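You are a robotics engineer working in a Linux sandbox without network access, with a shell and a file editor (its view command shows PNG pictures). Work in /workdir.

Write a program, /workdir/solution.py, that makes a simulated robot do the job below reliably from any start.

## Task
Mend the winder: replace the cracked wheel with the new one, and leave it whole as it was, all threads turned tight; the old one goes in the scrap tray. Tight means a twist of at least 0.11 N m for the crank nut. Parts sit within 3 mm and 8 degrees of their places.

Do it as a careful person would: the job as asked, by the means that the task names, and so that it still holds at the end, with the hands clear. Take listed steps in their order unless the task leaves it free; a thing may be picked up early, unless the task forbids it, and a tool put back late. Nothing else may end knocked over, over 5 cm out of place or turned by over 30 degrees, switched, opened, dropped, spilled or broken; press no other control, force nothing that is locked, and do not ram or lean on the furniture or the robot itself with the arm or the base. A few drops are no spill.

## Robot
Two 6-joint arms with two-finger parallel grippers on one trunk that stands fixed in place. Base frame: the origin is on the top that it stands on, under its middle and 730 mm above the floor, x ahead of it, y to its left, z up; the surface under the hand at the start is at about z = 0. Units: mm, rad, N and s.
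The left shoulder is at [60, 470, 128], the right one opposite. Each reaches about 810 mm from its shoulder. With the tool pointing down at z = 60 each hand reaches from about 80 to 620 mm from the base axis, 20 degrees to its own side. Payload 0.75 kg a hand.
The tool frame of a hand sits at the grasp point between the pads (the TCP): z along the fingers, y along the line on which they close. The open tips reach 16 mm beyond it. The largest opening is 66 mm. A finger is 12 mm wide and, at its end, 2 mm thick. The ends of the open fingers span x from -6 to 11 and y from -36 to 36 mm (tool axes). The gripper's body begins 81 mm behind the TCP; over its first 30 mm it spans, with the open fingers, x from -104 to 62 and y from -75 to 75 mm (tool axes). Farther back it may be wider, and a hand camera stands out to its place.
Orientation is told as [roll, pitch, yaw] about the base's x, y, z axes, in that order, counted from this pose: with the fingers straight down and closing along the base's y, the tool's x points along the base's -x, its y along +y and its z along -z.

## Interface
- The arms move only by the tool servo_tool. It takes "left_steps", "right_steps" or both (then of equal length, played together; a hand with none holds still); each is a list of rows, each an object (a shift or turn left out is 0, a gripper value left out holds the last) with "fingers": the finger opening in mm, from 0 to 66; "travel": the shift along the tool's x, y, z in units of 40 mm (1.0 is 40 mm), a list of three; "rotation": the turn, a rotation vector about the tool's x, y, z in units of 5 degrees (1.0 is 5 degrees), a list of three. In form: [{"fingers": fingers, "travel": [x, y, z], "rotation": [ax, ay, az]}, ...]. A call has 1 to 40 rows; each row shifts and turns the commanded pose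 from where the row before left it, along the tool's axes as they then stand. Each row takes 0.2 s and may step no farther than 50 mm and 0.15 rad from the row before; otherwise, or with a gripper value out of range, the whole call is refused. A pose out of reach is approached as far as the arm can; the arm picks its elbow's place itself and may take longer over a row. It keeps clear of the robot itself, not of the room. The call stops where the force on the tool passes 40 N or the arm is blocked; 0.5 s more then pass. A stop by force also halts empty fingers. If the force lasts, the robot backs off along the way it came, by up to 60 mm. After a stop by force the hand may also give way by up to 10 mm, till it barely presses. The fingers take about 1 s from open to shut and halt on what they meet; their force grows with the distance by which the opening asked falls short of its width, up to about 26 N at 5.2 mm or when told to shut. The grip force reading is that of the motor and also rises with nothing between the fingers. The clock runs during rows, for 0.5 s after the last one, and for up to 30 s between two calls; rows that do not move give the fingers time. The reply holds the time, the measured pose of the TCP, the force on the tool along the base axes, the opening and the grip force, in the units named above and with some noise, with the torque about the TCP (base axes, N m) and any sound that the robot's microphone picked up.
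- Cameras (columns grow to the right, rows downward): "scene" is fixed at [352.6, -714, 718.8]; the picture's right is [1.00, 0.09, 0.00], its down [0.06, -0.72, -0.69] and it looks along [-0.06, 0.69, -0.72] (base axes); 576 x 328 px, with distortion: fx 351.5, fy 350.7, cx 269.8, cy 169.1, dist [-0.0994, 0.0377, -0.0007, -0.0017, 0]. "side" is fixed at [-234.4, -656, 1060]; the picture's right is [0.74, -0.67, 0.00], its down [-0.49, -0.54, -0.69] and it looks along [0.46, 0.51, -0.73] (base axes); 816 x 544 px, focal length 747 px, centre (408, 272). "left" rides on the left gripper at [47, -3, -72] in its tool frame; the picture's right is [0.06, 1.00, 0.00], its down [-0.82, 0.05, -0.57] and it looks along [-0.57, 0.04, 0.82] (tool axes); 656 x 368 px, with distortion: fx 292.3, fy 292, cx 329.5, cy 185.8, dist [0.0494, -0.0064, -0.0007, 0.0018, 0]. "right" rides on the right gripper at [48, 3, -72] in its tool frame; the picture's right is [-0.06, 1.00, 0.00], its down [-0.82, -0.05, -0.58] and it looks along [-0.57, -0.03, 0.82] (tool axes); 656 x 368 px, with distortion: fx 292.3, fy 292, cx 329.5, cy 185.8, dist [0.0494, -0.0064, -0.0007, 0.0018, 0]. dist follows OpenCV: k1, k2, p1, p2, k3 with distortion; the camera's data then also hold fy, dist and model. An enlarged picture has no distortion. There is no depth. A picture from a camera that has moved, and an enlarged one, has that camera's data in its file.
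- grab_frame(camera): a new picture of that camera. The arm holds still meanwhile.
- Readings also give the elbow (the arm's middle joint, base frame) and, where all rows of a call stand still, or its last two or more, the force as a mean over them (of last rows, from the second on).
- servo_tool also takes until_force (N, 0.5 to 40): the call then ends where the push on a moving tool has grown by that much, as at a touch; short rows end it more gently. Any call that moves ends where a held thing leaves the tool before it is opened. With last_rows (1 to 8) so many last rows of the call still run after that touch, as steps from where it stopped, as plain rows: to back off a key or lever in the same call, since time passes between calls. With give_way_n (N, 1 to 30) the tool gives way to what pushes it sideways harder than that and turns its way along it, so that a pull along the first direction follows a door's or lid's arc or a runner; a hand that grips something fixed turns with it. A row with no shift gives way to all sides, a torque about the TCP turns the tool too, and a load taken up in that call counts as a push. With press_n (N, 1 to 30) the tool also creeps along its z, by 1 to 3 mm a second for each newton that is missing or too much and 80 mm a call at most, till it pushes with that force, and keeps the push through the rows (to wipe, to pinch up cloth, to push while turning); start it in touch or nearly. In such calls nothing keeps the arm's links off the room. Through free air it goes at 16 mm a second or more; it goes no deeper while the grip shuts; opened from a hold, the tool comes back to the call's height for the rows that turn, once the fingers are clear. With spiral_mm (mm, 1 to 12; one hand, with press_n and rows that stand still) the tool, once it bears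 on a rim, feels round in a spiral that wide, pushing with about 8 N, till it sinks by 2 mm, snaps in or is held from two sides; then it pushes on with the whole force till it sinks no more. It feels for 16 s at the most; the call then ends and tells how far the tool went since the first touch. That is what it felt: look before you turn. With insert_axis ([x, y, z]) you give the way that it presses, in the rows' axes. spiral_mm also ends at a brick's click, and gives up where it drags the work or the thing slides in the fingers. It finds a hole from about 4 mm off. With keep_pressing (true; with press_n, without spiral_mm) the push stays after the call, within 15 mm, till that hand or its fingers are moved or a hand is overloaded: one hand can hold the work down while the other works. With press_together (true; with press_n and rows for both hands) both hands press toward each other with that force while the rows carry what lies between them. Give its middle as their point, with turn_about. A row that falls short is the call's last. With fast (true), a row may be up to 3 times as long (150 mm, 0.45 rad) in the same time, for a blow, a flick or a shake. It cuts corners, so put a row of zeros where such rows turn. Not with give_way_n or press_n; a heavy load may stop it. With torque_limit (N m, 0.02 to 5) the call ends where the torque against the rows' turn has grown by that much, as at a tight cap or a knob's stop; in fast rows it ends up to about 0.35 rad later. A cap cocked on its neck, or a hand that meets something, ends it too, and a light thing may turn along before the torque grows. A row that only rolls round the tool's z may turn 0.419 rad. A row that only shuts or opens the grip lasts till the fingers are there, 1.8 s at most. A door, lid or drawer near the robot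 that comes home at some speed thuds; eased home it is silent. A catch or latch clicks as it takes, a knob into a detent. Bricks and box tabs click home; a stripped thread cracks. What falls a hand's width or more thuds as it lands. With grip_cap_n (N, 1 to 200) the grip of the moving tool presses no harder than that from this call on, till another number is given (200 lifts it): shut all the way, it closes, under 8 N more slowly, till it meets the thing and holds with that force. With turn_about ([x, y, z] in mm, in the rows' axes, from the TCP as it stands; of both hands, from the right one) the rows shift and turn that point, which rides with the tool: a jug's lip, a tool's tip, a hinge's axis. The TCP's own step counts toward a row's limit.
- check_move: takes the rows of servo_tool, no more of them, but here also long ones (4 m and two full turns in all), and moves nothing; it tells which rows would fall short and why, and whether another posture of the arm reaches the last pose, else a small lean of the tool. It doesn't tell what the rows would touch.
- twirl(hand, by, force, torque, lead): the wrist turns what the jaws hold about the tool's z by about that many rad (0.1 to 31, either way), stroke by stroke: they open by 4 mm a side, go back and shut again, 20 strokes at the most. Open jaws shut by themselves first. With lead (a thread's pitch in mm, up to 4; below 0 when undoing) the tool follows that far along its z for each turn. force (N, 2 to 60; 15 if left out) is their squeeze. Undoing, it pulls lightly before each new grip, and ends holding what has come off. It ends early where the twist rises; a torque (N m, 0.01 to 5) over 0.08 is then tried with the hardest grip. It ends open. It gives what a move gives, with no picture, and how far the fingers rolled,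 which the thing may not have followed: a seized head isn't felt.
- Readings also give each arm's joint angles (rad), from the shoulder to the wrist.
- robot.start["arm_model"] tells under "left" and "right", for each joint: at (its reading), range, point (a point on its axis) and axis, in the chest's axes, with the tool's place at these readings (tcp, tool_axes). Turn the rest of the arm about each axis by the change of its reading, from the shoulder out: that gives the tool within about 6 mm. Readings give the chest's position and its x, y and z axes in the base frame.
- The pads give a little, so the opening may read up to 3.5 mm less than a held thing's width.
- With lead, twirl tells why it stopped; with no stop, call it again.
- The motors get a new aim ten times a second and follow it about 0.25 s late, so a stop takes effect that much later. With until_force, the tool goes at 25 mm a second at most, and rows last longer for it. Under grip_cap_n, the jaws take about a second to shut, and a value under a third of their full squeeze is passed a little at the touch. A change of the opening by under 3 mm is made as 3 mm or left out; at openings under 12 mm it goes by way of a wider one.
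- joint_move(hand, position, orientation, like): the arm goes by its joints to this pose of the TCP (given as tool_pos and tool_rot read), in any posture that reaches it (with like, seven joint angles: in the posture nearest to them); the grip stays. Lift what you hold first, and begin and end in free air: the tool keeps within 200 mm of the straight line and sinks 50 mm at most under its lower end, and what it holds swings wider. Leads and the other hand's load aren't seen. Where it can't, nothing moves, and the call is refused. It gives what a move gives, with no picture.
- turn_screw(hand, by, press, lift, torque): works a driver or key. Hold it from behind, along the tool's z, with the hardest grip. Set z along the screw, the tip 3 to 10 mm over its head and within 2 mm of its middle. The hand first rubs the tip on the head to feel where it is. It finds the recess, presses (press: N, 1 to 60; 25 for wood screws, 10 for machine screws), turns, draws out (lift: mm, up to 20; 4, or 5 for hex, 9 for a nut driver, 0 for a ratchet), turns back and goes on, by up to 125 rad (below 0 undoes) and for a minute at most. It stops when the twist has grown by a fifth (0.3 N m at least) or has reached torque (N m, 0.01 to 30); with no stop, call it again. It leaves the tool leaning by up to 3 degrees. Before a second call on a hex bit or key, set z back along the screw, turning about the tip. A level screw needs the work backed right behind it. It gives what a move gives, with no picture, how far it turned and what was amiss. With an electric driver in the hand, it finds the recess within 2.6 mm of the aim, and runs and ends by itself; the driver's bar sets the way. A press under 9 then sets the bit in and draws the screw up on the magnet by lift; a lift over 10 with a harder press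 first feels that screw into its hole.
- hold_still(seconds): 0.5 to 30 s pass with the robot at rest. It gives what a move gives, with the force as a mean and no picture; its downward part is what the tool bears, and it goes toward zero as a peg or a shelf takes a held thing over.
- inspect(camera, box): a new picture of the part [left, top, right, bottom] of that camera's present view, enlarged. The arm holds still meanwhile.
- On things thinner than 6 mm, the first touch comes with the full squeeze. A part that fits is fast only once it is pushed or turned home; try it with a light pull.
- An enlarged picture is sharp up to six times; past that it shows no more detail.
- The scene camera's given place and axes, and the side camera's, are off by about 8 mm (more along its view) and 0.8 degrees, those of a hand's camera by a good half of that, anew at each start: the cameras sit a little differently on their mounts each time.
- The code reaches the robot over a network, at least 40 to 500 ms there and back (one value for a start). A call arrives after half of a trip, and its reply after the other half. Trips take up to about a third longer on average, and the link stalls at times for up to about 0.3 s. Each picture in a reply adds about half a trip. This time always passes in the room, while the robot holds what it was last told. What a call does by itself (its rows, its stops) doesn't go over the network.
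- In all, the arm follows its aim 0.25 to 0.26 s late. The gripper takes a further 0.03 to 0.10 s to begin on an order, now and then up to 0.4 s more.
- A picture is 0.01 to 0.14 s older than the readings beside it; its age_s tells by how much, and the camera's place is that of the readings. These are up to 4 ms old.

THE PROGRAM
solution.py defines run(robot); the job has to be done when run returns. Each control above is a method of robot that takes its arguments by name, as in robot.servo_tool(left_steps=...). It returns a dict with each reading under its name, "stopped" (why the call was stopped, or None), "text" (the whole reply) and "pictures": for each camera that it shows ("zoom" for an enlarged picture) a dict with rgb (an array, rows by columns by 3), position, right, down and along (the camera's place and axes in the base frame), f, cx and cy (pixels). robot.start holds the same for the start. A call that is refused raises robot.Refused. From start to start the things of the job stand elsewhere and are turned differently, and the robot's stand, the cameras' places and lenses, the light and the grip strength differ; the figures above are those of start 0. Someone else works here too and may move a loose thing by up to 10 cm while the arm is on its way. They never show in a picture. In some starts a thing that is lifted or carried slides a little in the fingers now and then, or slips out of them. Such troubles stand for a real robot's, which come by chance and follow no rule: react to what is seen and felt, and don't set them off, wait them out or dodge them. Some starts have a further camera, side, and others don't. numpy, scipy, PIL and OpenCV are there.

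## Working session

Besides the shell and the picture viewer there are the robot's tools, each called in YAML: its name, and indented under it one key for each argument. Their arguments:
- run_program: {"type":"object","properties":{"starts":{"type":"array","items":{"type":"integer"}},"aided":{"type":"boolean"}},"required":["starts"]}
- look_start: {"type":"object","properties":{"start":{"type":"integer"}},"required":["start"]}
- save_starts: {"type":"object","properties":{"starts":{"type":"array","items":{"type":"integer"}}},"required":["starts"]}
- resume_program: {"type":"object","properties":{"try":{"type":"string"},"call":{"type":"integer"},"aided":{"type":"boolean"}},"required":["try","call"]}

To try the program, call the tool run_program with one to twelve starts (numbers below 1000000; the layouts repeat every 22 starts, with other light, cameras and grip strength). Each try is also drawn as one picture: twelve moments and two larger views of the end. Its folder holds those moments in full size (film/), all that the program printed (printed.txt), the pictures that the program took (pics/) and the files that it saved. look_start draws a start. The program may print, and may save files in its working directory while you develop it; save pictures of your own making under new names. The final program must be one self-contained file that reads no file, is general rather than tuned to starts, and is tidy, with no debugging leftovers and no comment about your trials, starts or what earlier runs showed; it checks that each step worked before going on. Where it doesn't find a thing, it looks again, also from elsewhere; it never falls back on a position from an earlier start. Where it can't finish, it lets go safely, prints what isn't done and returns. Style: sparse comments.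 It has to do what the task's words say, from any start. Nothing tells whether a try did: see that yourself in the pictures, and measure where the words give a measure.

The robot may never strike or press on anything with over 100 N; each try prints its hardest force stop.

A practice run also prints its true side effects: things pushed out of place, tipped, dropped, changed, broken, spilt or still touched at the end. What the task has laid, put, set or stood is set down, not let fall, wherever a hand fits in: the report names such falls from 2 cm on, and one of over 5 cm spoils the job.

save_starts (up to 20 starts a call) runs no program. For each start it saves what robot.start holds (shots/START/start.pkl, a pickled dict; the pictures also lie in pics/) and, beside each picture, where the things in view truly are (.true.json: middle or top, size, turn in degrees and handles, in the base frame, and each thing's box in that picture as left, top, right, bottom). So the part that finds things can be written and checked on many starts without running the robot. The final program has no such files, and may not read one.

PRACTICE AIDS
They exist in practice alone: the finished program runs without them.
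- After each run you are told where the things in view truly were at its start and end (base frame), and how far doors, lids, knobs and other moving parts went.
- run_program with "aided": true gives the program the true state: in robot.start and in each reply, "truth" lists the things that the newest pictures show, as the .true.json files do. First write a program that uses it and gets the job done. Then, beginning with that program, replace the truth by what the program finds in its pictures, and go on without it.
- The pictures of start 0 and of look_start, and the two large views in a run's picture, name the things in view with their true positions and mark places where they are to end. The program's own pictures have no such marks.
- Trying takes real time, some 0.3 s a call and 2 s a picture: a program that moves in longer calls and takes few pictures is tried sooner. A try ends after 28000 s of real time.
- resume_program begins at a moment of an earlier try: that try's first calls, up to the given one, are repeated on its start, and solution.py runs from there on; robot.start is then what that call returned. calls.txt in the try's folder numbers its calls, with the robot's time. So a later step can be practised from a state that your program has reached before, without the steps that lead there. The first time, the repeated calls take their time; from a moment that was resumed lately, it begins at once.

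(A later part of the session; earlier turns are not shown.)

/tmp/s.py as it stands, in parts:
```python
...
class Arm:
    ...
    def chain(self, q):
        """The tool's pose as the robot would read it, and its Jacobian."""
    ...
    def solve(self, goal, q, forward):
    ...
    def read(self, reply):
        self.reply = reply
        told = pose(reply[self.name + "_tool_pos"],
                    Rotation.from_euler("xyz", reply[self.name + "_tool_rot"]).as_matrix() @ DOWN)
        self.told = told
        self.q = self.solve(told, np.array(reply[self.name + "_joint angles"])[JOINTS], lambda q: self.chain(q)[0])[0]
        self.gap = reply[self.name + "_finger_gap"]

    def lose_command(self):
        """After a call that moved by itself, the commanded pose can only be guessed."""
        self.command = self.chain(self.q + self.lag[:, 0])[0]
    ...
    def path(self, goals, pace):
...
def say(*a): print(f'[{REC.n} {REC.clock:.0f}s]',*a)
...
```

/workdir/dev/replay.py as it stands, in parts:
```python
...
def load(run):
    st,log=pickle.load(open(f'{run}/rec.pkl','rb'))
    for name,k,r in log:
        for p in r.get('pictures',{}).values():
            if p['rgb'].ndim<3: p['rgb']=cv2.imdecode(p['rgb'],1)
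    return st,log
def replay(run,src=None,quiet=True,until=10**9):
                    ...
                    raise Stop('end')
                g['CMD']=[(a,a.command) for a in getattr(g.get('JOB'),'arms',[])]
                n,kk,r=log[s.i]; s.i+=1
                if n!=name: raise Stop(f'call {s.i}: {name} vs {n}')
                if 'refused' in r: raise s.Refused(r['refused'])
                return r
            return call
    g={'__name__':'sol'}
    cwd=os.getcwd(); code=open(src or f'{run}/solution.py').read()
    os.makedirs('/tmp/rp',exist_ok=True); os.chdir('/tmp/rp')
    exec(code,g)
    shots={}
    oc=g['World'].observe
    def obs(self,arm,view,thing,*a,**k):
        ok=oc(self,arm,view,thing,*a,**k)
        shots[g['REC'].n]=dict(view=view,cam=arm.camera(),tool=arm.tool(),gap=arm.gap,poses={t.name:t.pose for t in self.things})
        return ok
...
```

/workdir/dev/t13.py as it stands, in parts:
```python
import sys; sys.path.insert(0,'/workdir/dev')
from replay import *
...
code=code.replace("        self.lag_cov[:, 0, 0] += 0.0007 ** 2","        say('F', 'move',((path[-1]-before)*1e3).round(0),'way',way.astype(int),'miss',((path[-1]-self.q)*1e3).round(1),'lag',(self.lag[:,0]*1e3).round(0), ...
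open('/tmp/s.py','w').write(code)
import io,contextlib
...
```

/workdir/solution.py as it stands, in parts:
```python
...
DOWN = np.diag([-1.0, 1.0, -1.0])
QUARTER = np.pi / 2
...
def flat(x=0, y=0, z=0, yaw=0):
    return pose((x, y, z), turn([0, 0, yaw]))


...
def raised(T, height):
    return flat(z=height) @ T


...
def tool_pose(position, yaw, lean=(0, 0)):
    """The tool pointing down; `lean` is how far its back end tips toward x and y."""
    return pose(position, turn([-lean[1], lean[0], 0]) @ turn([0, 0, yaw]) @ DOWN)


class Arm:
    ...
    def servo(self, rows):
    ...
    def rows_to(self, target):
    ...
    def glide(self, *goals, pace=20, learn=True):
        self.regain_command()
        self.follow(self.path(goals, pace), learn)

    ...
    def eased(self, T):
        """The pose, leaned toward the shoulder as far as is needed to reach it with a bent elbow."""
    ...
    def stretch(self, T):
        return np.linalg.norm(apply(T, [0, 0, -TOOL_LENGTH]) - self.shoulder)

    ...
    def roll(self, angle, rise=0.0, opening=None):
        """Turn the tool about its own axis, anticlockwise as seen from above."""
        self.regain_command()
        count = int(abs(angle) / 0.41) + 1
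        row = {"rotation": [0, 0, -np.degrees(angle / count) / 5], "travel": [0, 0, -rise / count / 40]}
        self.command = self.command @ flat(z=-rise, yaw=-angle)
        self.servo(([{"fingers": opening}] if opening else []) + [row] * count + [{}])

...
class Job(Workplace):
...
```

```bash
cd /workdir; cat > dev/t14.py <<'E'
import sys; sys.path.insert(0,'/workdir/dev')
from replay import *
run=sys.argv[1]; lo,hi=int(sys.argv[2]),int(sys.argv[3])
code=open(f'{run}/solution.py').read()
code=code.replace("        self.gap = reply[self.name + \"_finger_gap\"]\n","        self.gap = reply[self.name + \"_finger_gap\"]\n        if hasattr(self,'command'):\n            qc=self.solve(self.command,self.q,lambda q:self.chain(q)[0])[0]; say('R',round(reply['clock'],1),'q',(self.q*1e3).round(0),'cmd-q',((qc-self.q)*1e3).round(0),'F',reply[self.name+'_force'],'T',reply[self.name+'_torque'],'z',self.told[2,3],'gap',self.gap)\n")
open('/tmp/s.py','w').write(code)
import io,contextlib
b=io.StringIO()
with contextlib.redirect_stdout(b): replay(run,'/tmp/s.py',quiet=False,until=hi)
for l in b.getvalue().split('\n'):
    if l.startswith('[') and int(l[1:].split()[0])>=lo and ' R ' in l: print(l[:260])
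E
python3 dev/t14.py runs/019_start0 12 75 | sed 's/\. / /g; s/  */ /g'
```

```text
[12 26s] R 25.8 q [ 967 673 855 17 1510 -650.] cmd-q [ -6 -36 9 2 -12 -8.] F [3.1, 4.0, 0.8] T [0.02, 0.01, -0.07] z 139.6 gap 34.1
[14 28s] R 27.9 q [ 964 801 728 19 1637 -657.] cmd-q [ -5 -3 -33 2 12 -5.] F [-3.8, -4.6, -0.8] T [0.0, -0.06, -0.02] z 107.0 gap 34.1
[15 29s] R 29.0 q [ 964 804 721 19 1643 -655.] cmd-q [ -6 -2 -33 2 11 -2.] F [-4.4, -4.3, -1.7] T [0.05, -0.09, -0.04] z 107.4 gap 34.1
[16 30s] R 30.1 q [ 964 807 713 19 1648 -655.] cmd-q [ -6 -4 -29 2 8 -7.] F [-4.3, -5.2, -1.6] T [0.03, -0.04, -0.03] z 108.0 gap 34.1
[17 31s] R 31.2 q [ 964 810 709 17 1648 -656.] cmd-q [ -6 -6 -28 4 8 -6.] F [-4.6, -4.7, -0.7] T [0.03, -0.03, -0.04] z 107.6 gap 34.1
[18 33s] R 32.7 q [ 964 808 769 17 1582 -657.] cmd-q [ -6 -31 -1 4 -4 -0.] F [3.6, 4.1, 1.5] T [-0.06, 0.04, 0.03] z 90.8 gap 34.1
[19 35s] R 34.8 q [ 962 807 781 22 1580 1180.] cmd-q [ -4 -31 -11 -0 -3 5.] F [-0.7, -0.6, -1.5] T [0.0, -0.02, 0.05] z 87.8 gap 30.9
[21 38s] R 38.5 q [ 962 807 775 23 1579 2467.] cmd-q [ -6 -35 -6 1 -6 2.] F [-0.9, -2.1, -1.3] T [0.01, -0.04, 0.05] z 89.4 gap 30.9
[22 40s] R 39.6 q [ 961 805 787 22 1570 2466.] cmd-q [ -5 -33 -8 2 3 -7.] F [4.0, 5.8, 0.0] T [0.0, 0.0, -0.04] z 87.2 gap 30.9
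[23 41s] R 40.6 q [ 959 807 765 23 1591 2464.] cmd-q [ -3 -35 -7 1 -5 -1.] F [-2.0, -0.2, -1.0] T [0.03, -0.05, -0.05] z 92.8 gap 30.9
[24 42s] R 41.8 q [ 959 805 793 23 1564 2464.] cmd-q [ 1 -33 -13 2 9 -1.] F [3.8, 6.3, -0.4] T [-0.03, 0.03, 0.02] z 85.5 gap 30.9
[25 43s] R 42.9 q [ 959 804 769 23 1589 2465.] cmd-q [ 1 -32 -8 2 -5 -1.] F [-1.7, -1.3, -1.5] T [0.03, -0.05, -0.01] z 93.3 gap 30.9
[26 44s] R 43.9 q [ 959 802 780 22 1576 2464.] cmd-q [ 1 -18 -2 2 -1 -1.] F [2.2, 1.0, 1.3] T [-0.05, 0.02, 0.03] z 90.5 gap 30.9
[27 45s] R 45.2 q [ 961 804 783 23 1575 2464.] cmd-q [ -1 -20 -5 2 1 -0.] F [1.0, 2.1, 2.6] T [-0.02, 0.1, -0.02] z 89.0 gap 25.0
[28 49s] R 48.7 q [ 960 806 777 22 1577 -2531.] cmd-q [ 1 -22 -2 1 1 -5.] F [1.3, 0.4, 0.4] T [0.14, -0.04, -0.07] z 89.4 gap 23.1
[29 50s] R 50.2 q [ 960 804 794 21 1565 -2563.] cmd-q [ 0 -20 -19 3 13 -4.] F [3.4, 4.8, 3.4] T [-0.03, 0.01, 0.02] z 85.2 gap 32.2
[31 59s] R 59.4 q [ 960 802 775 23 1584 1798.] cmd-q [ 1 -34 -7 1 -4 670.] F [-1.2, -2.0, -1.5] T [0.0, -0.06, 0.07] z 92.4 gap 32.2
[32 62s] R 61.5 q [ 961 799 777 19 1576 2459.] cmd-q [ 0 -31 -10 5 4 9.] F [1.8, 2.9, -0.3] T [-0.02, 0.0, 0.03] z 93.3 gap 32.2
[33 63s] R 62.6 q [ 961 801 784 21 1578 2463.] cmd-q [ 0 -21 -0 3 -1 8.] F [1.8, 2.4, 1.2] T [-0.03, 0.0, 0.02] z 90.2 gap 32.2
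[34 64s] R 64.4 q [ 959 803 781 23 1581 2465.] cmd-q [ 2 -22 2 1 -4 6.] F [2.4, 2.9, 3.4] T [-0.04, -0.04, 0.09] z 90.1 gap 24.7
[35 68s] R 67.8 q [ 962 804 778 22 1586 -2524.] cmd-q [ -1 -23 2 1 -6 -5.] F [2.1, 1.6, 4.2] T [0.04, -0.02, -0.05] z 90.6 gap 24.6
[36 69s] R 69.4 q [ 962 803 780 20 1585 -2547.] cmd-q [ -1 -22 0 3 -4 -6.] F [0.3, 0.8, 1.0] T [-0.01, 0.04, -0.05] z 90.5 gap 31.6
[38 79s] R 78.6 q [ 962 800 799 22 1569 1808.] cmd-q [ -0 -32 -18 2 8 664.] F [4.2, 6.2, 1.0] T [-0.04, -0.05, 0.03] z 86.2 gap 31.6
[39 81s] R 80.6 q [ 961 799 803 22 1565 2465.] cmd-q [ 0 -31 -22 2 12 8.] F [2.8, 4.7, -0.8] T [0.1, 0.03, 0.04] z 85.8 gap 31.6
[40 82s] R 81.7 q [ 961 798 804 22 1566 2465.] cmd-q [ 0 -17 -39 3 20 3.] F [-0.7, -1.5, -1.4] T [0.04, -0.02, 0.06] z 86.1 gap 31.6
[41 83s] R 82.8 q [ 962 799 795 21 1574 2466.] cmd-q [ -0 -6 -30 4 11 2.] F [-3.2, -5.1, -1.1] T [0.08, -0.01, 0.0] z 87.9 gap 31.6
[42 84s] R 83.9 q [ 962 797 795 22 1567 2466.] cmd-q [ -0 -16 -33 2 20 2.] F [3.8, 4.9, 0.6] T [-0.02, 0.02, 0.03] z 89.3 gap 31.6
[43 85s] R 85.0 q [ 962 799 789 25 1577 2467.] cmd-q [ -0 -6 -28 -1 9 2.] F [-3.5, -4.6, 0.0] T [-0.01, -0.03, -0.06] z 89.6 gap 31.6
[44 86s] R 86.1 q [ 962 802 781 16 1576 2467.] cmd-q [ -0 -22 -21 -1 11 1.] F [3.3, 4.2, 0.4] T [-0.02, 0.04, 0.01] z 90.7 gap 31.6
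[45 87s] R 87.1 q [ 961 799 785 25 1588 2464.] cmd-q [ 0 -32 -10 0 -1 4.] F [-0.4, -0.7, -1.3] T [0.02, -0.01, -0.03] z 90.9 gap 31.6
[46 89s] R 88.9 q [ 958 799 786 25 1582 2465.] cmd-q [ 3 -31 -11 1 5 3.] F [1.5, 2.0, -0.2] T [-0.02, 0.01, -0.02] z 91.0 gap 24.8
[47 92s] R 92.4 q [ 961 799 782 26 1585 -2527.] cmd-q [ 0 -31 -11 -1 5 -5.] F [0.5, 0.0, 0.7] T [0.16, -0.03, -0.08] z 92.0 gap 24.8
[48 94s] R 94.0 q [ 962 798 783 24 1584 -2554.] cmd-q [ 0 -30 -12 1 6 -4.] F [3.0, 5.2, 0.7] T [-0.05, 0.02, -0.01] z 92.1 gap 31.9
[50 103s] R 103.2 q [ 961 806 776 22 1581 1803.] cmd-q [ 1 -14 -18 -0 1 671.] F [0.6, 0.9, 0.3] T [-0.04, 0.02, 0.03] z 89.7 gap 31.9
[51 105s] R 105.2 q [ 961 808 774 21 1585 2457.] cmd-q [ 0 -15 -17 1 -3 16.] F [-2.1, -3.3, -1.5] T [0.08, -0.01, 0.02] z 89.5 gap 31.9
[52 106s] R 106.3 q [ 962 800 787 22 1577 2469.] cmd-q [ -0 -35 -14 3 6 8.] F [3.3, 5.9, -0.4] T [-0.03, 0.03, 0.04] z 89.6 gap 31.9
[53 107s] R 107.4 q [ 961 798 775 23 1582 2468.] cmd-q [ 0 -33 -17 2 6 -2.] F [4.0, 6.0, 0.5] T [-0.04, -0.01, -0.03] z 94.6 gap 31.9
[54 108s] R 108.5 q [ 961 799 799 22 1581 2464.] cmd-q [ 0 -22 -26 1 5 2.] F [-1.5, -0.8, -1.0] T [0.04, -0.03, 0.02] z 86.9 gap 31.9
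[55 110s] R 109.6 q [ 961 799 785 23 1582 2463.] cmd-q [ 1 -21 -28 2 4 14.] F [-1.7, -2.3, -1.0] T [0.0, -0.01, 0.05] z 91.2 gap 31.9
[56 111s] R 110.7 q [ 961 798 786 21 1581 2463.] cmd-q [ 0 -21 -30 1 5 13.] F [-0.3, -1.4, -1.3] T [-0.01, -0.02, 0.07] z 91.4 gap 31.9
[57 112s] R 111.8 q [ 961 798 785 22 1581 2463.] cmd-q [ 1 -21 -29 3 5 14.] F [-0.2, -1.6, -0.3] T [-0.03, 0.0, 0.03] z 91.7 gap 31.9
[58 114s] R 113.6 q [ 960 799 782 23 1581 2464.] cmd-q [ 1 -22 -26 2 4 12.] F [2.2, 2.8, 1.1] T [-0.16, 0.1, 0.06] z 91.9 gap 23.1
[59 117s] R 117.0 q [ 961 799 779 23 1584 -2524.] cmd-q [ 1 -21 -27 1 4 1.] F [-2.0, -2.0, -3.3] T [0.16, -0.02, -0.09] z 92.8 gap 23.1
[60 118s] R 118.3 q [ 961 800 771 22 1583 -2544.] cmd-q [ 1 -22 -18 2 6 -3.] F [3.1, 4.0, 0.9] T [-0.06, 0.02, -0.04] z 94.8 gap 32.2
[62 128s] R 127.5 q [ 961 799 760 25 1603 1810.] cmd-q [ 1 -22 5 -1 -12 667.] F [-0.1, -1.8, 0.5] T [0.03, 0.03, 0.09] z 98.3 gap 32.2
[63 130s] R 129.5 q [ 961 799 762 27 1603 2464.] cmd-q [ 1 -22 3 -2 -12 13.] F [-2.3, -4.4, -0.6] T [0.06, -0.05, 0.02] z 97.9 gap 32.2
[64 131s] R 130.6 q [ 960 799 760 18 1596 2466.] cmd-q [ 1 -21 5 0 -14 12.] F [-1.6, -2.2, 0.0] T [0.0, 0.02, 0.06] z 98.8 gap 32.2
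[65 132s] R 131.7 q [ 961 801 754 19 1597 2467.] cmd-q [ 0 -24 11 6 -18 7.] F [-1.3, -2.3, 0.1] T [-0.03, 0.03, -0.01] z 99.0 gap 32.2
[66 133s] R 132.8 q [ 960 801 745 22 1605 2466.] cmd-q [ 1 -36 19 3 -27 7.] F [-2.3, -4.8, -1.0] T [0.02, -0.05, 0.0] z 101.7 gap 32.2
[67 134s] R 134.1 q [ 960 800 752 24 1593 2468.] cmd-q [ 1 -35 13 1 -15 5.] F [0.8, 1.1, 0.6] T [0.04, -0.03, -0.01] z 100.0 gap 32.2
[68 135s] R 135.2 q [ 960 801 756 24 1588 2468.] cmd-q [ 1 -36 15 -1 -13 5.] F [3.5, 3.7, 0.9] T [-0.04, -0.01, -0.03] z 98.7 gap 32.2
[69 136s] R 136.2 q [ 960 799 759 24 1590 2467.] cmd-q [ 1 -34 16 -1 -15 6.] F [-0.4, 0.4, 0.9] T [0.05, -0.01, -0.01] z 98.6 gap 32.2
[70 138s] R 137.5 q [ 960 800 762 24 1586 2468.] cmd-q [ 1 -35 13 -1 -12 5.] F [2.0, 4.2, 0.4] T [-0.04, 0.02, -0.01] z 97.4 gap 41.2
[71 139s] R 139.2 q [ 960 677 854 23 1501 2467.] cmd-q [ 1 -41 3 1 -8 7.] F [3.5, 4.8, 0.9] T [-0.05, 0.0, -0.01] z 138.1 gap 41.2
[72 146s] R 146.2 q [ 922 516 854 22 1614 -672.] cmd-q [ -2 -42 4 0 -17 -0.] F [0.4, -0.3, -1.0] T [0.02, -0.01, -0.04] z 222.4 gap 41.2
[74 148s] R 147.9 q [ 922 515 853 22 1613 -672.] cmd-q [ -2 -41 5 1 -16 -0.] F [2.4, 2.5, 0.4] T [-0.07, 0.06, -0.02] z 223.4 gap 34.2
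[75 150s] R 149.6 q [ 962 671 870 22 1500 -653.] cmd-q [ 6 -14 4 0 -13 8.] F [-0.9, -2.6, 0.0] T [0.04, 0.01, 0.04] z 136.3 gap 34.2
```

```bash
cd /workdir; cat > dev/x1.py <<'E'

def _run(robot):
    job=Job(robot); L,R=job.arms
    L.glide(tool_pose((125,290,200),-QUARTER),pace=35)
    def log(tag):
        a=R; qc=a.solve(a.command,a.q,lambda q:a.chain(q)[0])[0]
        say(tag,round(a.reply['clock'],2),'q',(a.q*1e3).round(0),'c-q',((qc-a.q)*1e3).round(0),'F',a.reply['right_force'],'z',a.told[2,3])
    for xy in ((200,72),(200,45)):
        g=tool_pose((*xy,92),-QUARTER)
        R.glide(R.eased(raised(g,80)),g,pace=30); say('stretch',R.stretch(g))
        R.roll(2.4-R.q[5])
        for i in range(8): R.servo([{}]); log('a')
        R.roll(-4.9)
        for i in range(6): R.servo([{}]); log('b')
        R.roll(4.9)
        for i in range(4): R.servo([{}]*(1+i)); log('c')
        for i in range(2): R.read(robot.hold_still(seconds=2)); log('d')
        for d in (2,2,2,2,-2,-2,-2,-2,-2,-2):
            R.command=R.command@flat(z=d); R.servo([{'travel':[0,0,d/40]},{}]); log(f'e{d}')
E
cat src/[a-g]_*.py dev/wrap.py dev/x1.py > solution.py
```

```text
(no output)
```

run_program:
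  starts: [0]

```text
start 0: the program ran to its end; ended at 11 s after 5 calls; force stops 0; side effects: none; picture: runs/020_start0/film.png
truly, at the start (base frame, mm): new wheel middle [375.0, 227.0, 27.0], turned 173.0 degrees; crank middle [372.0, 12.0, 84.0], turned 90.0 degrees; crank nut middle [372.0, -10.0, 76.0], turned -90.0 degrees; cracked wheel middle [372.0, -10.0, 49.0], turned -90.0 degrees; scrap tray top [372.0, -310.0, 12.0], turned -90.0 degrees; winder base middle [372.0, -60.0, 87.0], turned -90.0 degrees; parts board middle [372.0, -60.0, 4.0], turned -90.0 degrees; scrap tray middle [372.0, -310.0, 23.0], turned -90.0 degrees; winder leaflet middle [632.0, -41.0, 133.0], turned -89.0 degrees
truly, at the end (base frame, mm): new wheel middle [375.0, 227.0, 27.0], turned 173.0 degrees; crank middle [372.0, 12.0, 84.0], turned 90.0 degrees; crank nut middle [372.0, -10.0, 76.0], turned -90.0 degrees; cracked wheel middle [372.0, -10.0, 49.0], turned -90.0 degrees; scrap tray top [372.0, -310.0, 12.0], turned -90.0 degrees; parts board middle [372.0, -60.0, 4.0], turned -90.0 degrees; winder base middle [372.0, -60.0, 87.0], turned -90.0 degrees; scrap tray middle [372.0, -310.0, 23.0], turned -90.0 degrees; winder leaflet middle [632.0, -41.0, 133.0], turned -89.0 degrees
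[4 10s] stretch 583.4687465323229
   [5] servo_tool > None right hand out of reach, approached as far as the arm can: row 1 (row 1: joint 6 at its end (1 is at the shoulder); short by 2.0 mm and 0.07 rad)
Traceback (most recent call last):
  File "solution.py", line 1652, in run
    else: _run(REC)
          ~~~~^^^^^
  File "solution.py", line 1667, in _run
    R.roll(2.4-R.q[5])
    ~~~~~~^^^^^^^^^^^^
  File "solution.py", line 768, in roll
    self.servo(([{"fingers": opening}] if opening else []) + [row] * count + [{}])
    ~~~~~~~~~~^^^^^^^^^^^^^^^^^^^^^^^^^^^^^^^^^^^^^^^^^^^^^^^^^^^^^^^^^^^^^^^^^^^^
  File "solution.py", line 657, in servo
    raise Trouble(f"the {self.name} arm was stopped: {reply['stopped'] or 'out of reach'}")
<run_path>.Trouble: the right arm was stopped: out of reach

[5 11s] cpu 0
```

```bash
cd /workdir; cat runs/020_start0/printed.txt | sed 's/\. / /g; s/  */ /g'
```

```text
[4 10s] stretch 583.4687465323229
 [5] servo_tool > None right hand out of reach, approached as far as the arm can: row 1 (row 1: joint 6 at its end (1 is at the shoulder); short by 2.0 mm and 0.07 rad)
Traceback (most recent call last):
 File "solution.py", line 1652, in run
 else: _run(REC)
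 ~~~~^^^^^
 File "solution.py", line 1667, in _run
 R.roll(2.4-R.q[5])
 ~~~~~~^^^^^^^^^^^^
 File "solution.py", line 768, in roll
 self.servo(([{"fingers": opening}] if opening else []) + [row] * count + [{}])
 ~~~~~~~~~~^^^^^^^^^^^^^^^^^^^^^^^^^^^^^^^^^^^^^^^^^^^^^^^^^^^^^^^^^^^^^^^^^^^^
 File "solution.py", line 657, in servo
 raise Trouble(f"the {self.name} arm was stopped: {reply['stopped'] or 'out of reach'}")
<run_path>.Trouble: the right arm was stopped: out of reach

[5 11s] cpu 0
```

```bash
cd /workdir; sed -i 's/g=tool_pose((\*xy,92),-QUARTER)/g=tool_pose((*xy,92),QUARTER)/; s/((200,72),(200,45))/((240,58),(240,30))/' dev/x1.py; cat src/[a-g]_*.py dev/wrap.py dev/x1.py > solution.py
```

```text
(no output)
```

run_program:
  starts: [0]

```text
start 0: the program ran to its end; ended at 103 s after 71 calls; force stops 0; side effects: none; picture: runs/021_start0/film.png
truly, at the start (base frame, mm): new wheel middle [375.0, 227.0, 27.0], turned 173.0 degrees; crank middle [372.0, 12.0, 84.0], turned 90.0 degrees; crank nut middle [372.0, -10.0, 76.0], turned -90.0 degrees; cracked wheel middle [372.0, -10.0, 49.0], turned -90.0 degrees; scrap tray top [372.0, -310.0, 12.0], turned -90.0 degrees; winder base middle [372.0, -60.0, 87.0], turned -90.0 degrees; parts board middle [372.0, -60.0, 4.0], turned -90.0 degrees; scrap tray middle [372.0, -310.0, 23.0], turned -90.0 degrees; winder leaflet middle [632.0, -41.0, 133.0], turned -89.0 degrees
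truly, at the end (base frame, mm): new wheel middle [375.0, 227.0, 27.0], turned 173.0 degrees; crank middle [372.0, 12.0, 84.0], turned 90.0 degrees; crank nut middle [372.0, -10.0, 76.0], turned -90.0 degrees; cracked wheel middle [372.0, -10.0, 49.0], turned -90.0 degrees; scrap tray top [372.0, -310.0, 12.0], turned -90.0 degrees; winder base middle [372.0, -60.0, 87.0], turned -90.0 degrees; parts board middle [372.0, -60.0, 4.0], turned -90.0 degrees; scrap tray middle [372.0, -310.0, 23.0], turned -90.0 degrees; winder leaflet middle [632.0, -41.0, 133.0], turned -89.0 degrees
.7 q [1220.  684. 1006.    8. 1452. 1820.] c-q [ -3. -15. -10.  -1.   0.   3.] F [0.3, -0.7, 0.9] z 87.6
[52 77s] b 76.6 q [1220.  684. 1006.    8. 1452. 1820.] c-q [ -3. -15. -10.  -1.   1.   3.] F [-0.6, 0.5, 0.0] z 87.5
[53 78s] b 77.5 q [1220.  684. 1005.    8. 1452. 1820.] c-q [ -2. -15. -10.  -1.   0.   3.] F [0.2, -0.1, 0.5] z 87.5
[54 78s] b 78.3 q [1220.  684. 1005.    8. 1452. 1820.] c-q [ -2. -15. -10.  -1.   0.   3.] F [-0.3, -0.3, 0.5] z 87.5
[56 82s] c 82.5 q [ 1220.   686.  1003.     0.  1454. -3050.] c-q [ -2. -17.  -7.   6.  -2.  -4.] F [-0.1, -1.2, -0.1] z 87.3
[57 84s] c 83.6 q [ 1220.   686.  1004.     0.  1453. -3050.] c-q [ -3. -17.  -8.   6.  -2.  -4.] F [0.5, -0.1, -0.6] z 87.2
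[58 85s] c 84.9 q [ 1220.   686.  1003.     0.  1453. -3051.] c-q [ -3. -17.  -7.   6.  -2.  -3.] F [-1.4, -0.3, -0.2] z 87.2
[59 86s] c 86.4 q [ 1220.   686.  1004.     0.  1453. -3051.] c-q [ -3. -17.  -8.   6.  -2.  -3.] F [-0.4, -0.2, -0.4] z 87.1
[60 89s] d 89.1 q [ 1220.   687.  1003.     0.  1453. -3051.] c-q [ -3. -17.  -8.   6.  -2.  -4.] F [0.5, -0.9, 0.6] z 87.0
[61 92s] d 91.8 q [ 1221.   687.  1003.     0.  1453. -3051.] c-q [ -3. -17.  -7.   6.  -2.  -4.] F [-1.0, -0.3, -0.5] z 87.0
[62 93s] e2 92.9 q [ 1221.   686.  1005.    -0.  1450. -3050.] c-q [ -3. -15.  -4.   7.  -5.  -4.] F [0.0, -1.0, 0.6] z 86.9
[63 94s] e2 94.0 q [ 1220.   685.  1006.     1.  1444. -3053.] c-q [ -3. -14.  -1.   5.  -5.  -1.] F [0.7, -0.5, 0.8] z 86.9
[64 95s] e2 95.1 q [ 1220.   686.  1011.     1.  1436. -3053.] c-q [ -2. -13.  -1.   5.  -2.  -1.] F [0.0, 1.4, 0.0] z 84.9
[65 96s] e2 96.2 q [ 1220.   687.  1013.     1.  1431. -3053.] c-q [ -3. -13.   1.   5.  -3.  -1.] F [-0.7, -0.4, 1.1] z 84.1
[66 97s] e-2 97.3 q [ 1221.   687.  1017.    -1.  1432. -3052.] c-q [ -4. -14.  -8.   7.   2.  -2.] F [0.2, -1.0, 0.8] z 82.8
[67 98s] e-2 98.3 q [ 1221.   687.  1017.    -0.  1437. -3052.] c-q [ -3. -15. -11.   7.   2.  -2.] F [0.3, -0.3, -0.2] z 82.9
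[68 99s] e-2 99.4 q [ 1221.   687.  1016.     1.  1444. -3053.] c-q [ -3. -17. -16.   6.   1.  -2.] F [-1.1, -2.3, -0.3] z 82.8
[69 100s] e-2 100.5 q [ 1220.   687.  1010.     1.  1451. -3053.] c-q [ -3. -18. -14.   6.   1.  -2.] F [-1.3, -3.2, -1.1] z 84.7
[70 102s] e-2 101.6 q [ 1221.   688.   997.     1.  1463. -3052.] c-q [ -4. -20.  -6.   6.  -6.  -2.] F [-1.7, -3.5, -0.5] z 88.0
[71 103s] e-2 102.8 q [ 1221.   688.   997.     1.  1465. -3052.] c-q [ -4. -20. -11.   6.  -2.  -2.] F [-0.4, -2.0, -1.1] z 88.2
[71 103s] cpu 2
```

```bash
cd /workdir; cat runs/021_start0/printed.txt | sed 's/\. / /g; s/  */ /g'
```

```text
[4 10s] stretch 581.6082549104682
[6 13s] a 13.4 q [ 1247 819 758 -8 1576 -3054.] c-q [ 0 -15 -10 4 -3 0.] F [-0.6, -1.9, 0.3] z 88.0
[7 14s] a 14.3 q [ 1247 819 758 -8 1576 -3054.] c-q [ 0 -15 -10 4 -3 0.] F [-0.2, -2.4, -0.3] z 87.9
[8 15s] a 15.2 q [ 1247 819 757 -8 1576 -3054.] c-q [ 0 -16 -10 4 -3 0.] F [-0.9, -2.5, -0.2] z 87.9
[9 16s] a 16.1 q [ 1247 819 758 -8 1575 -3054.] c-q [ 0 -15 -11 4 -3 0.] F [-1.8, -5.0, -0.9] z 87.9
[10 17s] a 17.1 q [ 1247 819 757 -8 1576 -3054.] c-q [ -0 -15 -10 4 -4 0.] F [-1.4, -6.1, -0.8] z 88.0
[11 18s] a 18.0 q [ 1247 820 757 -8 1576 -3054.] c-q [ 0 -16 -9 4 -4 0.] F [-1.5, -4.9, -1.1] z 87.8
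[12 19s] a 18.9 q [ 1247 820 757 -8 1576 -3054.] c-q [ 0 -16 -9 4 -4 0.] F [-1.8, -4.9, -0.7] z 87.8
[13 20s] a 19.9 q [ 1247 821 755 -8 1577 -3054.] c-q [ -0 -17 -7 4 -4 0.] F [-0.7, -3.7, -1.8] z 87.9
[15 24s] b 24.2 q [1248 823 755 -5 1570 1823.] c-q [ -0 -19 -8 1 3 8.] F [1.5, 2.8, 1.0] z 86.7
[16 25s] b 25.1 q [1248 822 756 -5 1570 1823.] c-q [ -1 -18 -8 1 3 8.] F [0.0, 0.0, -0.1] z 86.7
[17 26s] b 25.9 q [1248 822 757 -5 1570 1823.] c-q [ -1 -18 -9 1 4 8.] F [0.7, 0.5, 0.5] z 86.7
[18 27s] b 26.9 q [1248 822 757 -5 1569 1823.] c-q [ -1 -18 -10 1 4 8.] F [-0.5, 0.5, -0.3] z 86.6
[19 28s] b 27.7 q [1248 822 757 -5 1569 1823.] c-q [ -1 -18 -10 1 4 8.] F [1.1, -0.2, -0.2] z 86.6
[20 29s] b 28.6 q [1248 822 757 -5 1569 1823.] c-q [ -1 -18 -10 1 4 8.] F [0.2, 0.4, -0.6] z 86.6
[22 33s] c 33.0 q [ 1247 823 755 -8 1576 -3054.] c-q [ 0 -19 -7 3 -3 0.] F [-0.6, -3.3, -0.5] z 86.5
[23 34s] c 34.1 q [ 1247 823 755 -8 1576 -3054.] c-q [ 0 -19 -7 3 -3 0.] F [-1.1, -3.2, -0.7] z 86.5
[24 35s] c 35.4 q [ 1247 824 754 -8 1576 -3054.] c-q [ -0 -20 -6 3 -4 0.] F [-1.3, -2.4, -0.2] z 86.6
[25 37s] c 36.9 q [ 1248 824 753 -8 1577 -3054.] c-q [ -0 -20 -5 3 -4 0.] F [0.4, -2.2, 0.0] z 86.6
[26 40s] d 39.6 q [ 1248 823 755 -8 1573 -3054.] c-q [ -1 -19 -8 4 -1 0.] F [-0.9, -2.0, -0.5] z 86.6
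[27 42s] d 42.3 q [ 1248 823 754 -8 1574 -3054.] c-q [ -1 -19 -7 4 -2 0.] F [-0.7, -2.3, -0.7] z 86.7
[28 44s] e2 43.5 q [ 1248 824 753 -8 1572 -3054.] c-q [ -1 -20 2 4 -6 0.] F [1.3, 1.6, 1.0] z 86.6
[29 45s] e2 44.6 q [ 1248 824 763 -8 1562 -3054.] c-q [ -1 -20 -2 4 -3 0.] F [0.9, 3.1, 1.2] z 83.7
[30 46s] e2 45.7 q [ 1248 823 769 -8 1557 -3054.] c-q [ -1 -19 -1 4 -5 0.] F [0.0, -0.5, 0.4] z 82.7
[31 47s] e2 46.8 q [ 1249 824 775 -9 1548 -3054.] c-q [ -1 -19 -2 4 -2 0.] F [-0.1, 2.7, 0.8] z 80.2
[32 48s] e-2 48.0 q [ 1249 824 776 -8 1549 -3054.] c-q [ -1 -20 -9 4 4 0.] F [0.9, 0.8, 0.6] z 79.9
[33 49s] e-2 49.0 q [ 1248 824 772 -8 1561 -3054.] c-q [ -1 -20 -11 3 -2 0.] F [-1.7, -4.8, -1.1] z 80.8
[34 50s] e-2 50.2 q [ 1248 822 770 -8 1566 -3054.] c-q [ -1 -18 -15 3 -0 0.] F [-0.5, -4.0, -1.9] z 82.8
[35 51s] e-2 51.3 q [ 1248 824 762 -8 1573 -3054.] c-q [ -1 -20 -15 3 -1 0.] F [-2.2, -3.3, -1.2] z 83.8
[36 52s] e-2 52.4 q [ 1249 824 758 -7 1579 -3054.] c-q [ -1 -20 -17 3 0 0.] F [-0.8, -3.5, -1.2] z 85.4
[37 54s] e-2 53.5 q [ 1248 824 753 -7 1583 -3054.] c-q [ -1 -20 -20 3 3 0.] F [-0.6, -3.5, -1.6] z 86.3
[38 60s] stretch 556.3073702369941
[40 63s] a 63.3 q [ 1222 682 1006 3 1451 -3054.] c-q [ -5 -13 -10 4 1 0.] F [-0.8, -1.3, -0.1] z 88.6
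[41 64s] a 64.2 q [ 1222 682 1006 3 1450 -3054.] c-q [ -5 -13 -10 4 1 0.] F [-0.8, -1.4, 0.7] z 88.5
[42 65s] a 65.2 q [ 1222 682 1006 3 1450 -3054.] c-q [ -5 -13 -10 4 1 0.] F [-1.3, -1.2, -0.1] z 88.5
[43 66s] a 66.1 q [ 1222 682 1006 3 1450 -3054.] c-q [ -5 -13 -10 4 1 0.] F [-0.7, -1.9, 0.6] z 88.4
[44 67s] a 67.0 q [ 1222 682 1006 3 1450 -3054.] c-q [ -5 -13 -10 4 1 0.] F [-0.4, -1.9, -0.8] z 88.4
[45 68s] a 67.9 q [ 1222 684 1003 3 1453 -3054.] c-q [ -5 -15 -7 4 -2 0.] F [-0.3, -0.5, 0.6] z 88.3
[46 69s] a 68.8 q [ 1222 684 1003 3 1453 -3054.] c-q [ -5 -15 -7 4 -2 0.] F [-0.6, -1.7, 0.7] z 88.3
[47 70s] a 69.7 q [ 1222 684 1003 3 1453 -3054.] c-q [ -5 -15 -7 4 -2 0.] F [-0.8, -1.2, 0.4] z 88.2
[49 74s] b 73.9 q [1220 684 1006 8 1452 1820.] c-q [ -3 -14 -10 -1 0 3.] F [-0.5, -0.6, -0.3] z 87.6
[50 75s] b 74.8 q [1220 684 1006 8 1452 1820.] c-q [ -3 -15 -10 -1 0 3.] F [-1.1, -0.5, 0.4] z 87.6
[51 76s] b 75.7 q [1220 684 1006 8 1452 1820.] c-q [ -3 -15 -10 -1 0 3.] F [0.3, -0.7, 0.9] z 87.6
[52 77s] b 76.6 q [1220 684 1006 8 1452 1820.] c-q [ -3 -15 -10 -1 1 3.] F [-0.6, 0.5, 0.0] z 87.5
[53 78s] b 77.5 q [1220 684 1005 8 1452 1820.] c-q [ -2 -15 -10 -1 0 3.] F [0.2, -0.1, 0.5] z 87.5
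[54 78s] b 78.3 q [1220 684 1005 8 1452 1820.] c-q [ -2 -15 -10 -1 0 3.] F [-0.3, -0.3, 0.5] z 87.5
[56 82s] c 82.5 q [ 1220 686 1003 0 1454 -3050.] c-q [ -2 -17 -7 6 -2 -4.] F [-0.1, -1.2, -0.1] z 87.3
[57 84s] c 83.6 q [ 1220 686 1004 0 1453 -3050.] c-q [ -3 -17 -8 6 -2 -4.] F [0.5, -0.1, -0.6] z 87.2
[58 85s] c 84.9 q [ 1220 686 1003 0 1453 -3051.] c-q [ -3 -17 -7 6 -2 -3.] F [-1.4, -0.3, -0.2] z 87.2
[59 86s] c 86.4 q [ 1220 686 1004 0 1453 -3051.] c-q [ -3 -17 -8 6 -2 -3.] F [-0.4, -0.2, -0.4] z 87.1
[60 89s] d 89.1 q [ 1220 687 1003 0 1453 -3051.] c-q [ -3 -17 -8 6 -2 -4.] F [0.5, -0.9, 0.6] z 87.0
[61 92s] d 91.8 q [ 1221 687 1003 0 1453 -3051.] c-q [ -3 -17 -7 6 -2 -4.] F [-1.0, -0.3, -0.5] z 87.0
[62 93s] e2 92.9 q [ 1221 686 1005 -0 1450 -3050.] c-q [ -3 -15 -4 7 -5 -4.] F [0.0, -1.0, 0.6] z 86.9
[63 94s] e2 94.0 q [ 1220 685 1006 1 1444 -3053.] c-q [ -3 -14 -1 5 -5 -1.] F [0.7, -0.5, 0.8] z 86.9
[64 95s] e2 95.1 q [ 1220 686 1011 1 1436 -3053.] c-q [ -2 -13 -1 5 -2 -1.] F [0.0, 1.4, 0.0] z 84.9
[65 96s] e2 96.2 q [ 1220 687 1013 1 1431 -3053.] c-q [ -3 -13 1 5 -3 -1.] F [-0.7, -0.4, 1.1] z 84.1
[66 97s] e-2 97.3 q [ 1221 687 1017 -1 1432 -3052.] c-q [ -4 -14 -8 7 2 -2.] F [0.2, -1.0, 0.8] z 82.8
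[67 98s] e-2 98.3 q [ 1221 687 1017 -0 1437 -3052.] c-q [ -3 -15 -11 7 2 -2.] F [0.3, -0.3, -0.2] z 82.9
[68 99s] e-2 99.4 q [ 1221 687 1016 1 1444 -3053.] c-q [ -3 -17 -16 6 1 -2.] F [-1.1, -2.3, -0.3] z 82.8
[69 100s] e-2 100.5 q [ 1220 687 1010 1 1451 -3053.] c-q [ -3 -18 -14 6 1 -2.] F [-1.3, -3.2, -1.1] z 84.7
[70 102s] e-2 101.6 q [ 1221 688 997 1 1463 -3052.] c-q [ -4 -20 -6 6 -6 -2.] F [-1.7, -3.5, -0.5] z 88.0
[71 103s] e-2 102.8 q [ 1221 688 997 1 1465 -3052.] c-q [ -4 -20 -11 6 -2 -2.] F [-0.4, -2.0, -1.1] z 88.2
[71 103s] cpu 2
```

```bash
cd /workdir; cat > dev/t15.py <<'E'
import sys; sys.path.insert(0,'/workdir/dev')
from replay import *
np.set_printoptions(precision=3,suppress=True,linewidth=200)
st,log=load(sys.argv[1])
for i in map(int,sys.argv[2:]):
    name,k,r=log[i-1]
    print(i,name)
    for kk,v in k.items():
        if isinstance(v,list) and isinstance(v[0],dict):
            for row in v[:6]: print('    ',{a:np.round(b,3).tolist() for a,b in row.items()})
        else: print('   ',kk,v)
    print('   ',r['text'].replace('\n',' | ')[:900])
E
python3 dev/t15.py runs/019_start0 15 16 30 40 64 65 66 67; python3 - <<'E'
import pickle
st,_=pickle.load(open('/workdir/runs/019_start0/rec.pkl','rb'))
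for a in ('left','right'): print(a,st['arm_model'][a])
E
```

```text
15 servo_tool
     {'travel': [0.005, -0.01, 0.004], 'rotation': [-0.018, 0.023, 0.06]}
     {}
    clock: 29.0 | left_tool_pos: [125.7, 288.3, 104.7] | left_tool_rot: [0.007, -0.005, -1.578] | left_force: [-0.3, 0.1, 0.0] | left_torque: [0.0, 0.0, 0.03] | left_finger_gap: 66.0 | left_grasp_force: 0.1 | left_joint angles: [1.229, -0.475, 0.0, 2.449, -0.005, 1.162, -0.347] | left_elbow: [32.0, 549.1, 421.9] | right_tool_pos: [371.5, -14.9, 107.4] | right_tool_rot: [0.031, 0.009, 1.619] | right_force: [-4.4, -4.3, -1.7] | right_torque: [0.05, -0.09, -0.04] | right_finger_gap: 34.1 | right_grasp_force: 0.1 | right_joint angles: [0.963, 0.801, 0.0, 0.726, 0.019, 1.641, -0.656] | right_elbow: [206.9, -259.1, 294.0] | right joints allow a turn about the tool's z of: [3.665, -2.269] | chest position: [-0.1, -0.1, 128.0] | chest axes: [[1.0, 0.0, 0.0], [0.0, 1.0, 0.0], [0.0, 0.0, 1.0]]
16 servo_tool
     {'travel': [-0.009, -0.007, -0.008], 'rotation': [0.006, -0.008, -0.053]}
     {}
    clock: 30.1 | left_tool_pos: [125.6, 288.4, 104.7] | left_tool_rot: [0.007, -0.005, -1.578] | left_force: [0.8, 0.4, 1.1] | left_torque: [0.03, -0.04, -0.02] | left_finger_gap: 66.0 | left_grasp_force: 0.0 | left_joint angles: [1.229, -0.475, 0.0, 2.449, -0.005, 1.162, -0.347] | left_elbow: [32.0, 549.1, 421.9] | right_tool_pos: [371.8, -14.5, 108.0] | right_tool_rot: [0.031, 0.009, 1.619] | right_force: [-4.3, -5.2, -1.6] | right_torque: [0.03, -0.04, -0.03] | right_finger_gap: 34.1 | right_grasp_force: 0.1 | right_joint angles: [0.963, 0.805, 0.0, 0.717, 0.019, 1.644, -0.656] | right_elbow: [207.1, -259.0, 293.1] | right joints allow a turn about the tool's z of: [3.665, -2.269] | chest position: [-0.1, -0.1, 128.0] | chest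 axes: [[1.0, 0.0, 0.0], [0.0, 1.0, 0.0], [0.0, 0.0, 1.0]]
30 inspect
    camera right
    box [239, 97, 419, 228]
    2.86 times; it has an f, cx and cy of its own
40 servo_tool
     {'travel': [0.027, 0.016, 0.054], 'rotation': [0.041, -0.034, -0.053]}
     {}
    clock: 81.7 | left_tool_pos: [125.2, 288.8, 104.0] | left_tool_rot: [0.005, -0.002, -1.58] | left_force: [-0.4, 0.0, 0.5] | left_torque: [0.03, 0.01, -0.02] | left_finger_gap: 66.0 | left_grasp_force: 0.1 | left_joint angles: [1.229, -0.473, 0.0, 2.45, -0.005, 1.161, -0.349] | left_elbow: [32.0, 549.1, 421.9] | right_tool_pos: [371.9, -15.9, 86.1] | right_tool_rot: [-0.033, -0.007, -1.505] | right_force: [-0.7, -1.5, -1.4] | right_torque: [0.04, -0.02, 0.06] | right_finger_gap: 31.6 | right_grasp_force: 0.0 | right_joint angles: [0.962, 0.798, 0.0, 0.803, 0.021, 1.567, 2.464] | right_elbow: [207.1, -259.8, 294.9] | right joints allow a turn about the tool's z of: [0.524, -5.411] | chest position: [-0.1, -0.1, 128.0] | chest axes: [[1.0, 0.0, 0.0], [0.0, 1.0, 0.0], [0.0, 0.0, 1.0]]
64 servo_tool
     {'travel': [0.013, 0.053, -0.0], 'rotation': [-0.122, 0.029, 0.011]}
     {}
    clock: 130.6 | left_tool_pos: [125.2, 288.8, 103.9] | left_tool_rot: [0.005, -0.002, -1.581] | left_force: [-0.1, 0.2, 0.0] | left_torque: [0.01, 0.03, -0.04] | left_finger_gap: 66.0 | left_grasp_force: 0.0 | left_joint angles: [1.229, -0.473, 0.0, 2.45, -0.005, 1.161, -0.351] | left_elbow: [32.0, 549.1, 421.9] | right_tool_pos: [374.5, -14.4, 98.8] | right_tool_rot: [-0.022, 0.0, -1.506] | right_force: [-1.6, -2.2, 0.0] | right_torque: [0.0, 0.02, 0.06] | right_finger_gap: 32.2 | right_grasp_force: 0.1 | right_joint angles: [0.96, 0.799, 0.0, 0.759, 0.017, 1.599, 2.466] | right_elbow: [207.0, -260.0, 295.0] | right joints allow a turn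 about the tool's z of: [0.524, -5.411] | chest position: [-0.1, -0.1, 128.0] | chest axes: [[1.0, 0.0, 0.0], [0.0, 1.0, 0.0], [0.0, 0.0, 1.0]]
65 servo_tool
     {'travel': [0.036, -0.013, -0.0], 'rotation': [0.03, 0.082, -0.055]}
     {}
    clock: 131.7 | left_tool_pos: [125.2, 288.8, 103.9] | left_tool_rot: [0.005, -0.002, -1.581] | left_force: [-0.1, 0.5, -0.2] | left_torque: [-0.04, -0.02, -0.02] | left_finger_gap: 66.0 | left_grasp_force: 0.0 | left_joint angles: [1.229, -0.473, 0.0, 2.45, -0.005, 1.161, -0.351] | left_elbow: [32.0, 549.1, 421.9] | right_tool_pos: [374.6, -13.2, 99.0] | right_tool_rot: [-0.021, 0.003, -1.506] | right_force: [-1.3, -2.3, 0.1] | right_torque: [-0.03, 0.03, -0.01] | right_finger_gap: 32.2 | right_grasp_force: 0.1 | right_joint angles: [0.96, 0.799, 0.0, 0.757, 0.019, 1.593, 2.468] | right_elbow: [207.0, -260.0, 295.0] | right joints allow a turn about the tool's z of: [0.524, -5.411] | chest position: [-0.1, -0.1, 128.0] | chest axes: [[1.0, 0.0, 0.0], [0.0, 1.0, 0.0], [0.0, 0.0, 1.0]]
66 servo_tool
     {'travel': [0.009, 0.002, -0.168], 'rotation': [-0.086, 0.109, -0.003]}
     {}
    clock: 132.8 | left_tool_pos: [125.2, 288.8, 103.9] | left_tool_rot: [0.005, -0.002, -1.581] | left_force: [0.1, -0.2, -0.1] | left_torque: [0.0, -0.05, 0.0] | left_finger_gap: 66.0 | left_grasp_force: 0.0 | left_joint angles: [1.229, -0.473, 0.0, 2.45, -0.005, 1.161, -0.351] | left_elbow: [32.0, 549.1, 421.9] | right_tool_pos: [374.4, -13.1, 101.7] | right_tool_rot: [-0.023, 0.005, -1.506] | right_force: [-2.3, -4.8, -1.0] | right_torque: [0.02, -0.05, 0.0] | right_finger_gap: 32.2 | right_grasp_force: 0.0 | right_joint angles: [0.96, 0.799, 0.0, 0.749, 0.021, 1.604, 2.468] | right_elbow: [207.1, -259.9, 294.0] | right joints allow a turn about the tool's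 z of: [0.524, -5.411] | chest position: [-0.1, -0.1, 128.0] | chest axes: [[1.0, 0.0, 0.0], [0.0, 1.0, 0.0], [0.0, 0.0, 1.0]]
67 servo_tool
     {'travel': [0.014, 0.024, -0.104], 'rotation': [-0.054, 0.025, -0.005]}
     {'travel': [-0.012, -0.027, 0.104], 'rotation': [0.059, -0.021, 0.005]}
     {}
    clock: 134.1 | left_tool_pos: [125.2, 288.8, 103.9] | left_tool_rot: [0.005, -0.002, -1.581] | left_force: [0.6, 0.6, -0.6] | left_torque: [0.0, 0.0, 0.0] | left_finger_gap: 66.0 | left_grasp_force: 0.1 | left_joint angles: [1.229, -0.473, 0.0, 2.45, -0.005, 1.161, -0.351] | left_elbow: [32.0, 549.1, 421.9] | right_tool_pos: [374.8, -12.0, 100.0] | right_tool_rot: [-0.021, 0.011, -1.508] | right_force: [0.8, 1.1, 0.6] | right_torque: [0.04, -0.03, -0.01] | right_finger_gap: 32.2 | right_grasp_force: 0.0 | right_joint angles: [0.96, 0.799, 0.0, 0.754, 0.024, 1.592, 2.468] | right_elbow: [207.0, -260.0, 295.1] | right joints allow a turn about the tool's z of: [0.524, -5.411] | chest position: [-0.1, -0.1, 128.0] | chest axes: [[1.0, 0.0, 0.0], [0.0, 1.0, 0.0], [0.0, 0.0, 1.0]]
left {'at': [0.92328, 0.392, 0.0, 0.99658, 0.0007, 1.77675, 0.91612], 'range': [[-3.05433, 3.05433], [-1.81514, 1.22173], [0.0, 0.0], [0.03491, 3.10669], [-3.05433, 3.05433], [-1.8326, 2.19911], [-3.05433, 3.05433]], 'point': [[60.0, 470.0, -48.0], [60.0, 470.0, 0.0], [60.0, 470.0, 0.0], [162.3, 334.7, 254.5], [281.0, 177.8, 290.8], [340.3, 99.4, 308.9], [338.7, 101.3, 204.2]], 'axis': [[0.0, 0.0, -1.0], [0.7976, 0.6032, 0.0], [0.0, 0.0, 0.0], [0.7976, 0.6032, 0.0], [-0.5932, 0.7844, -0.1812], [0.7977, 0.6031, -0.0008], [0.0149, -0.0184, 0.9997]], 'slides': [False, False, False, False, False, False, False], 'tcp': [337.4, 103.1, 109.2], 'tool_axes': [[-0.9999, 0.0064, 0.0142], [0.0066, 0.9998, 0.0183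], [-0.0141, 0.0184, -0.9997]]}
right {'at': [0.87808, 0.12339, 0.0, 1.38056, 0.00105, 1.65841, 0.87092], 'range': [[-3.05433, 3.05433], [-1.81514, 1.22173], [0.0, 0.0], [0.03491, 3.10669], [-3.05433, 3.05433], [-1.8326, 2.19911], [-3.05433, 3.05433]], 'point': [[60.0, -470.0, -48.0], [60.0, -470.0, 0.0], [60.0, -470.0, 0.0], [121.3, -396.1, 290.4], [248.7, -242.6, 303.8], [312.5, -165.8, 310.5], [311.0, -167.4, 205.8]], 'axis': [[0.0, 0.0, 1.0], [-0.7695, 0.6386, 0.0], [0.0, 0.0, 0.0], [-0.7695, 0.6386, 0.0], [0.6372, 0.7678, 0.0669], [-0.7696, 0.6386, 0.0011], [-0.0141, -0.0153, -0.9998]], 'slides': [False, False, False, False, False, False, False], 'tcp': [309.7, -168.8, 110.8], 'tool_axes': [[-0.9999, -0.0064, 0.0134], [-0.0066, 0.9999, -0.0152], [-0.0133, -0.0153, -0.9998]]}
```

```bash
cd /workdir; cat > dev/x1.py <<'E'

def _run(robot):
    job=Job(robot); L,R=job.arms
    L.glide(tool_pose((125,290,200),-QUARTER),pace=35)
    def log(tag):
        a=R; qc=a.solve(a.command,a.q,lambda q:a.chain(q)[0])[0]
        say(tag,'c',(qc*1e3).round(0)[[1,2,4]],'q',(a.q*1e3).round(0)[[1,2,4]],'c-q',((qc-a.q)*1e3).round(0),'z',a.told[2,3])
    g=tool_pose((240,58,92),QUARTER)
    R.glide(R.eased(raised(g,80)),g,pace=30); say('stretch',R.stretch(g))
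    q0=R.solve(R.command,R.q,lambda q:R.chain(q)[0])[0]; log('0')
    def go(d,tag,extra=0):
        R.servo(R.rows_to(R.chain(q0+np.array([0,d[0],d[1],0,d[2],0])*1e-3)[0])+[{}]); log(tag)
        for i in range(extra): R.servo([{}]*3); log('   wait')
    for a in (5,10,15,20,25,30): go(np.array([1,-2,1])*a,f'alpha {a}',2*(a==30))
    for a in (20,10,0,-10,-20,-30): go(np.array([1,-2,1])*a,f'alpha {a}',2*(a==-30))
    go([0,0,0],'zero',1)
    for s in (10,-10,10,-10,0): go([s,0,0],f'shoulder {s}',1)
    def jm(d,tag):
        R.command=R.chain(q0+np.array([0,d[0],d[1],0,d[2],0])*1e-3)[0]
        ang=Rotation.from_matrix(R.command[:3,:3]@DOWN).as_euler('xyz')
        R.read(robot.joint_move(hand='right',position=R.command[:3,3].tolist(),orientation=ang.tolist(),like=R.reply['right_joint angles'])); log(tag)
    for s in (0,10,-10,10,-10): jm([s,0,0],f'jm shoulder {s}')
    for a in (10,20,10,0,-10,-20): jm(np.array([1,-2,1])*a,f'jm alpha {a}')
E
cat src/[a-g]_*.py dev/wrap.py dev/x1.py > solution.py
```

```text
(no output)
```

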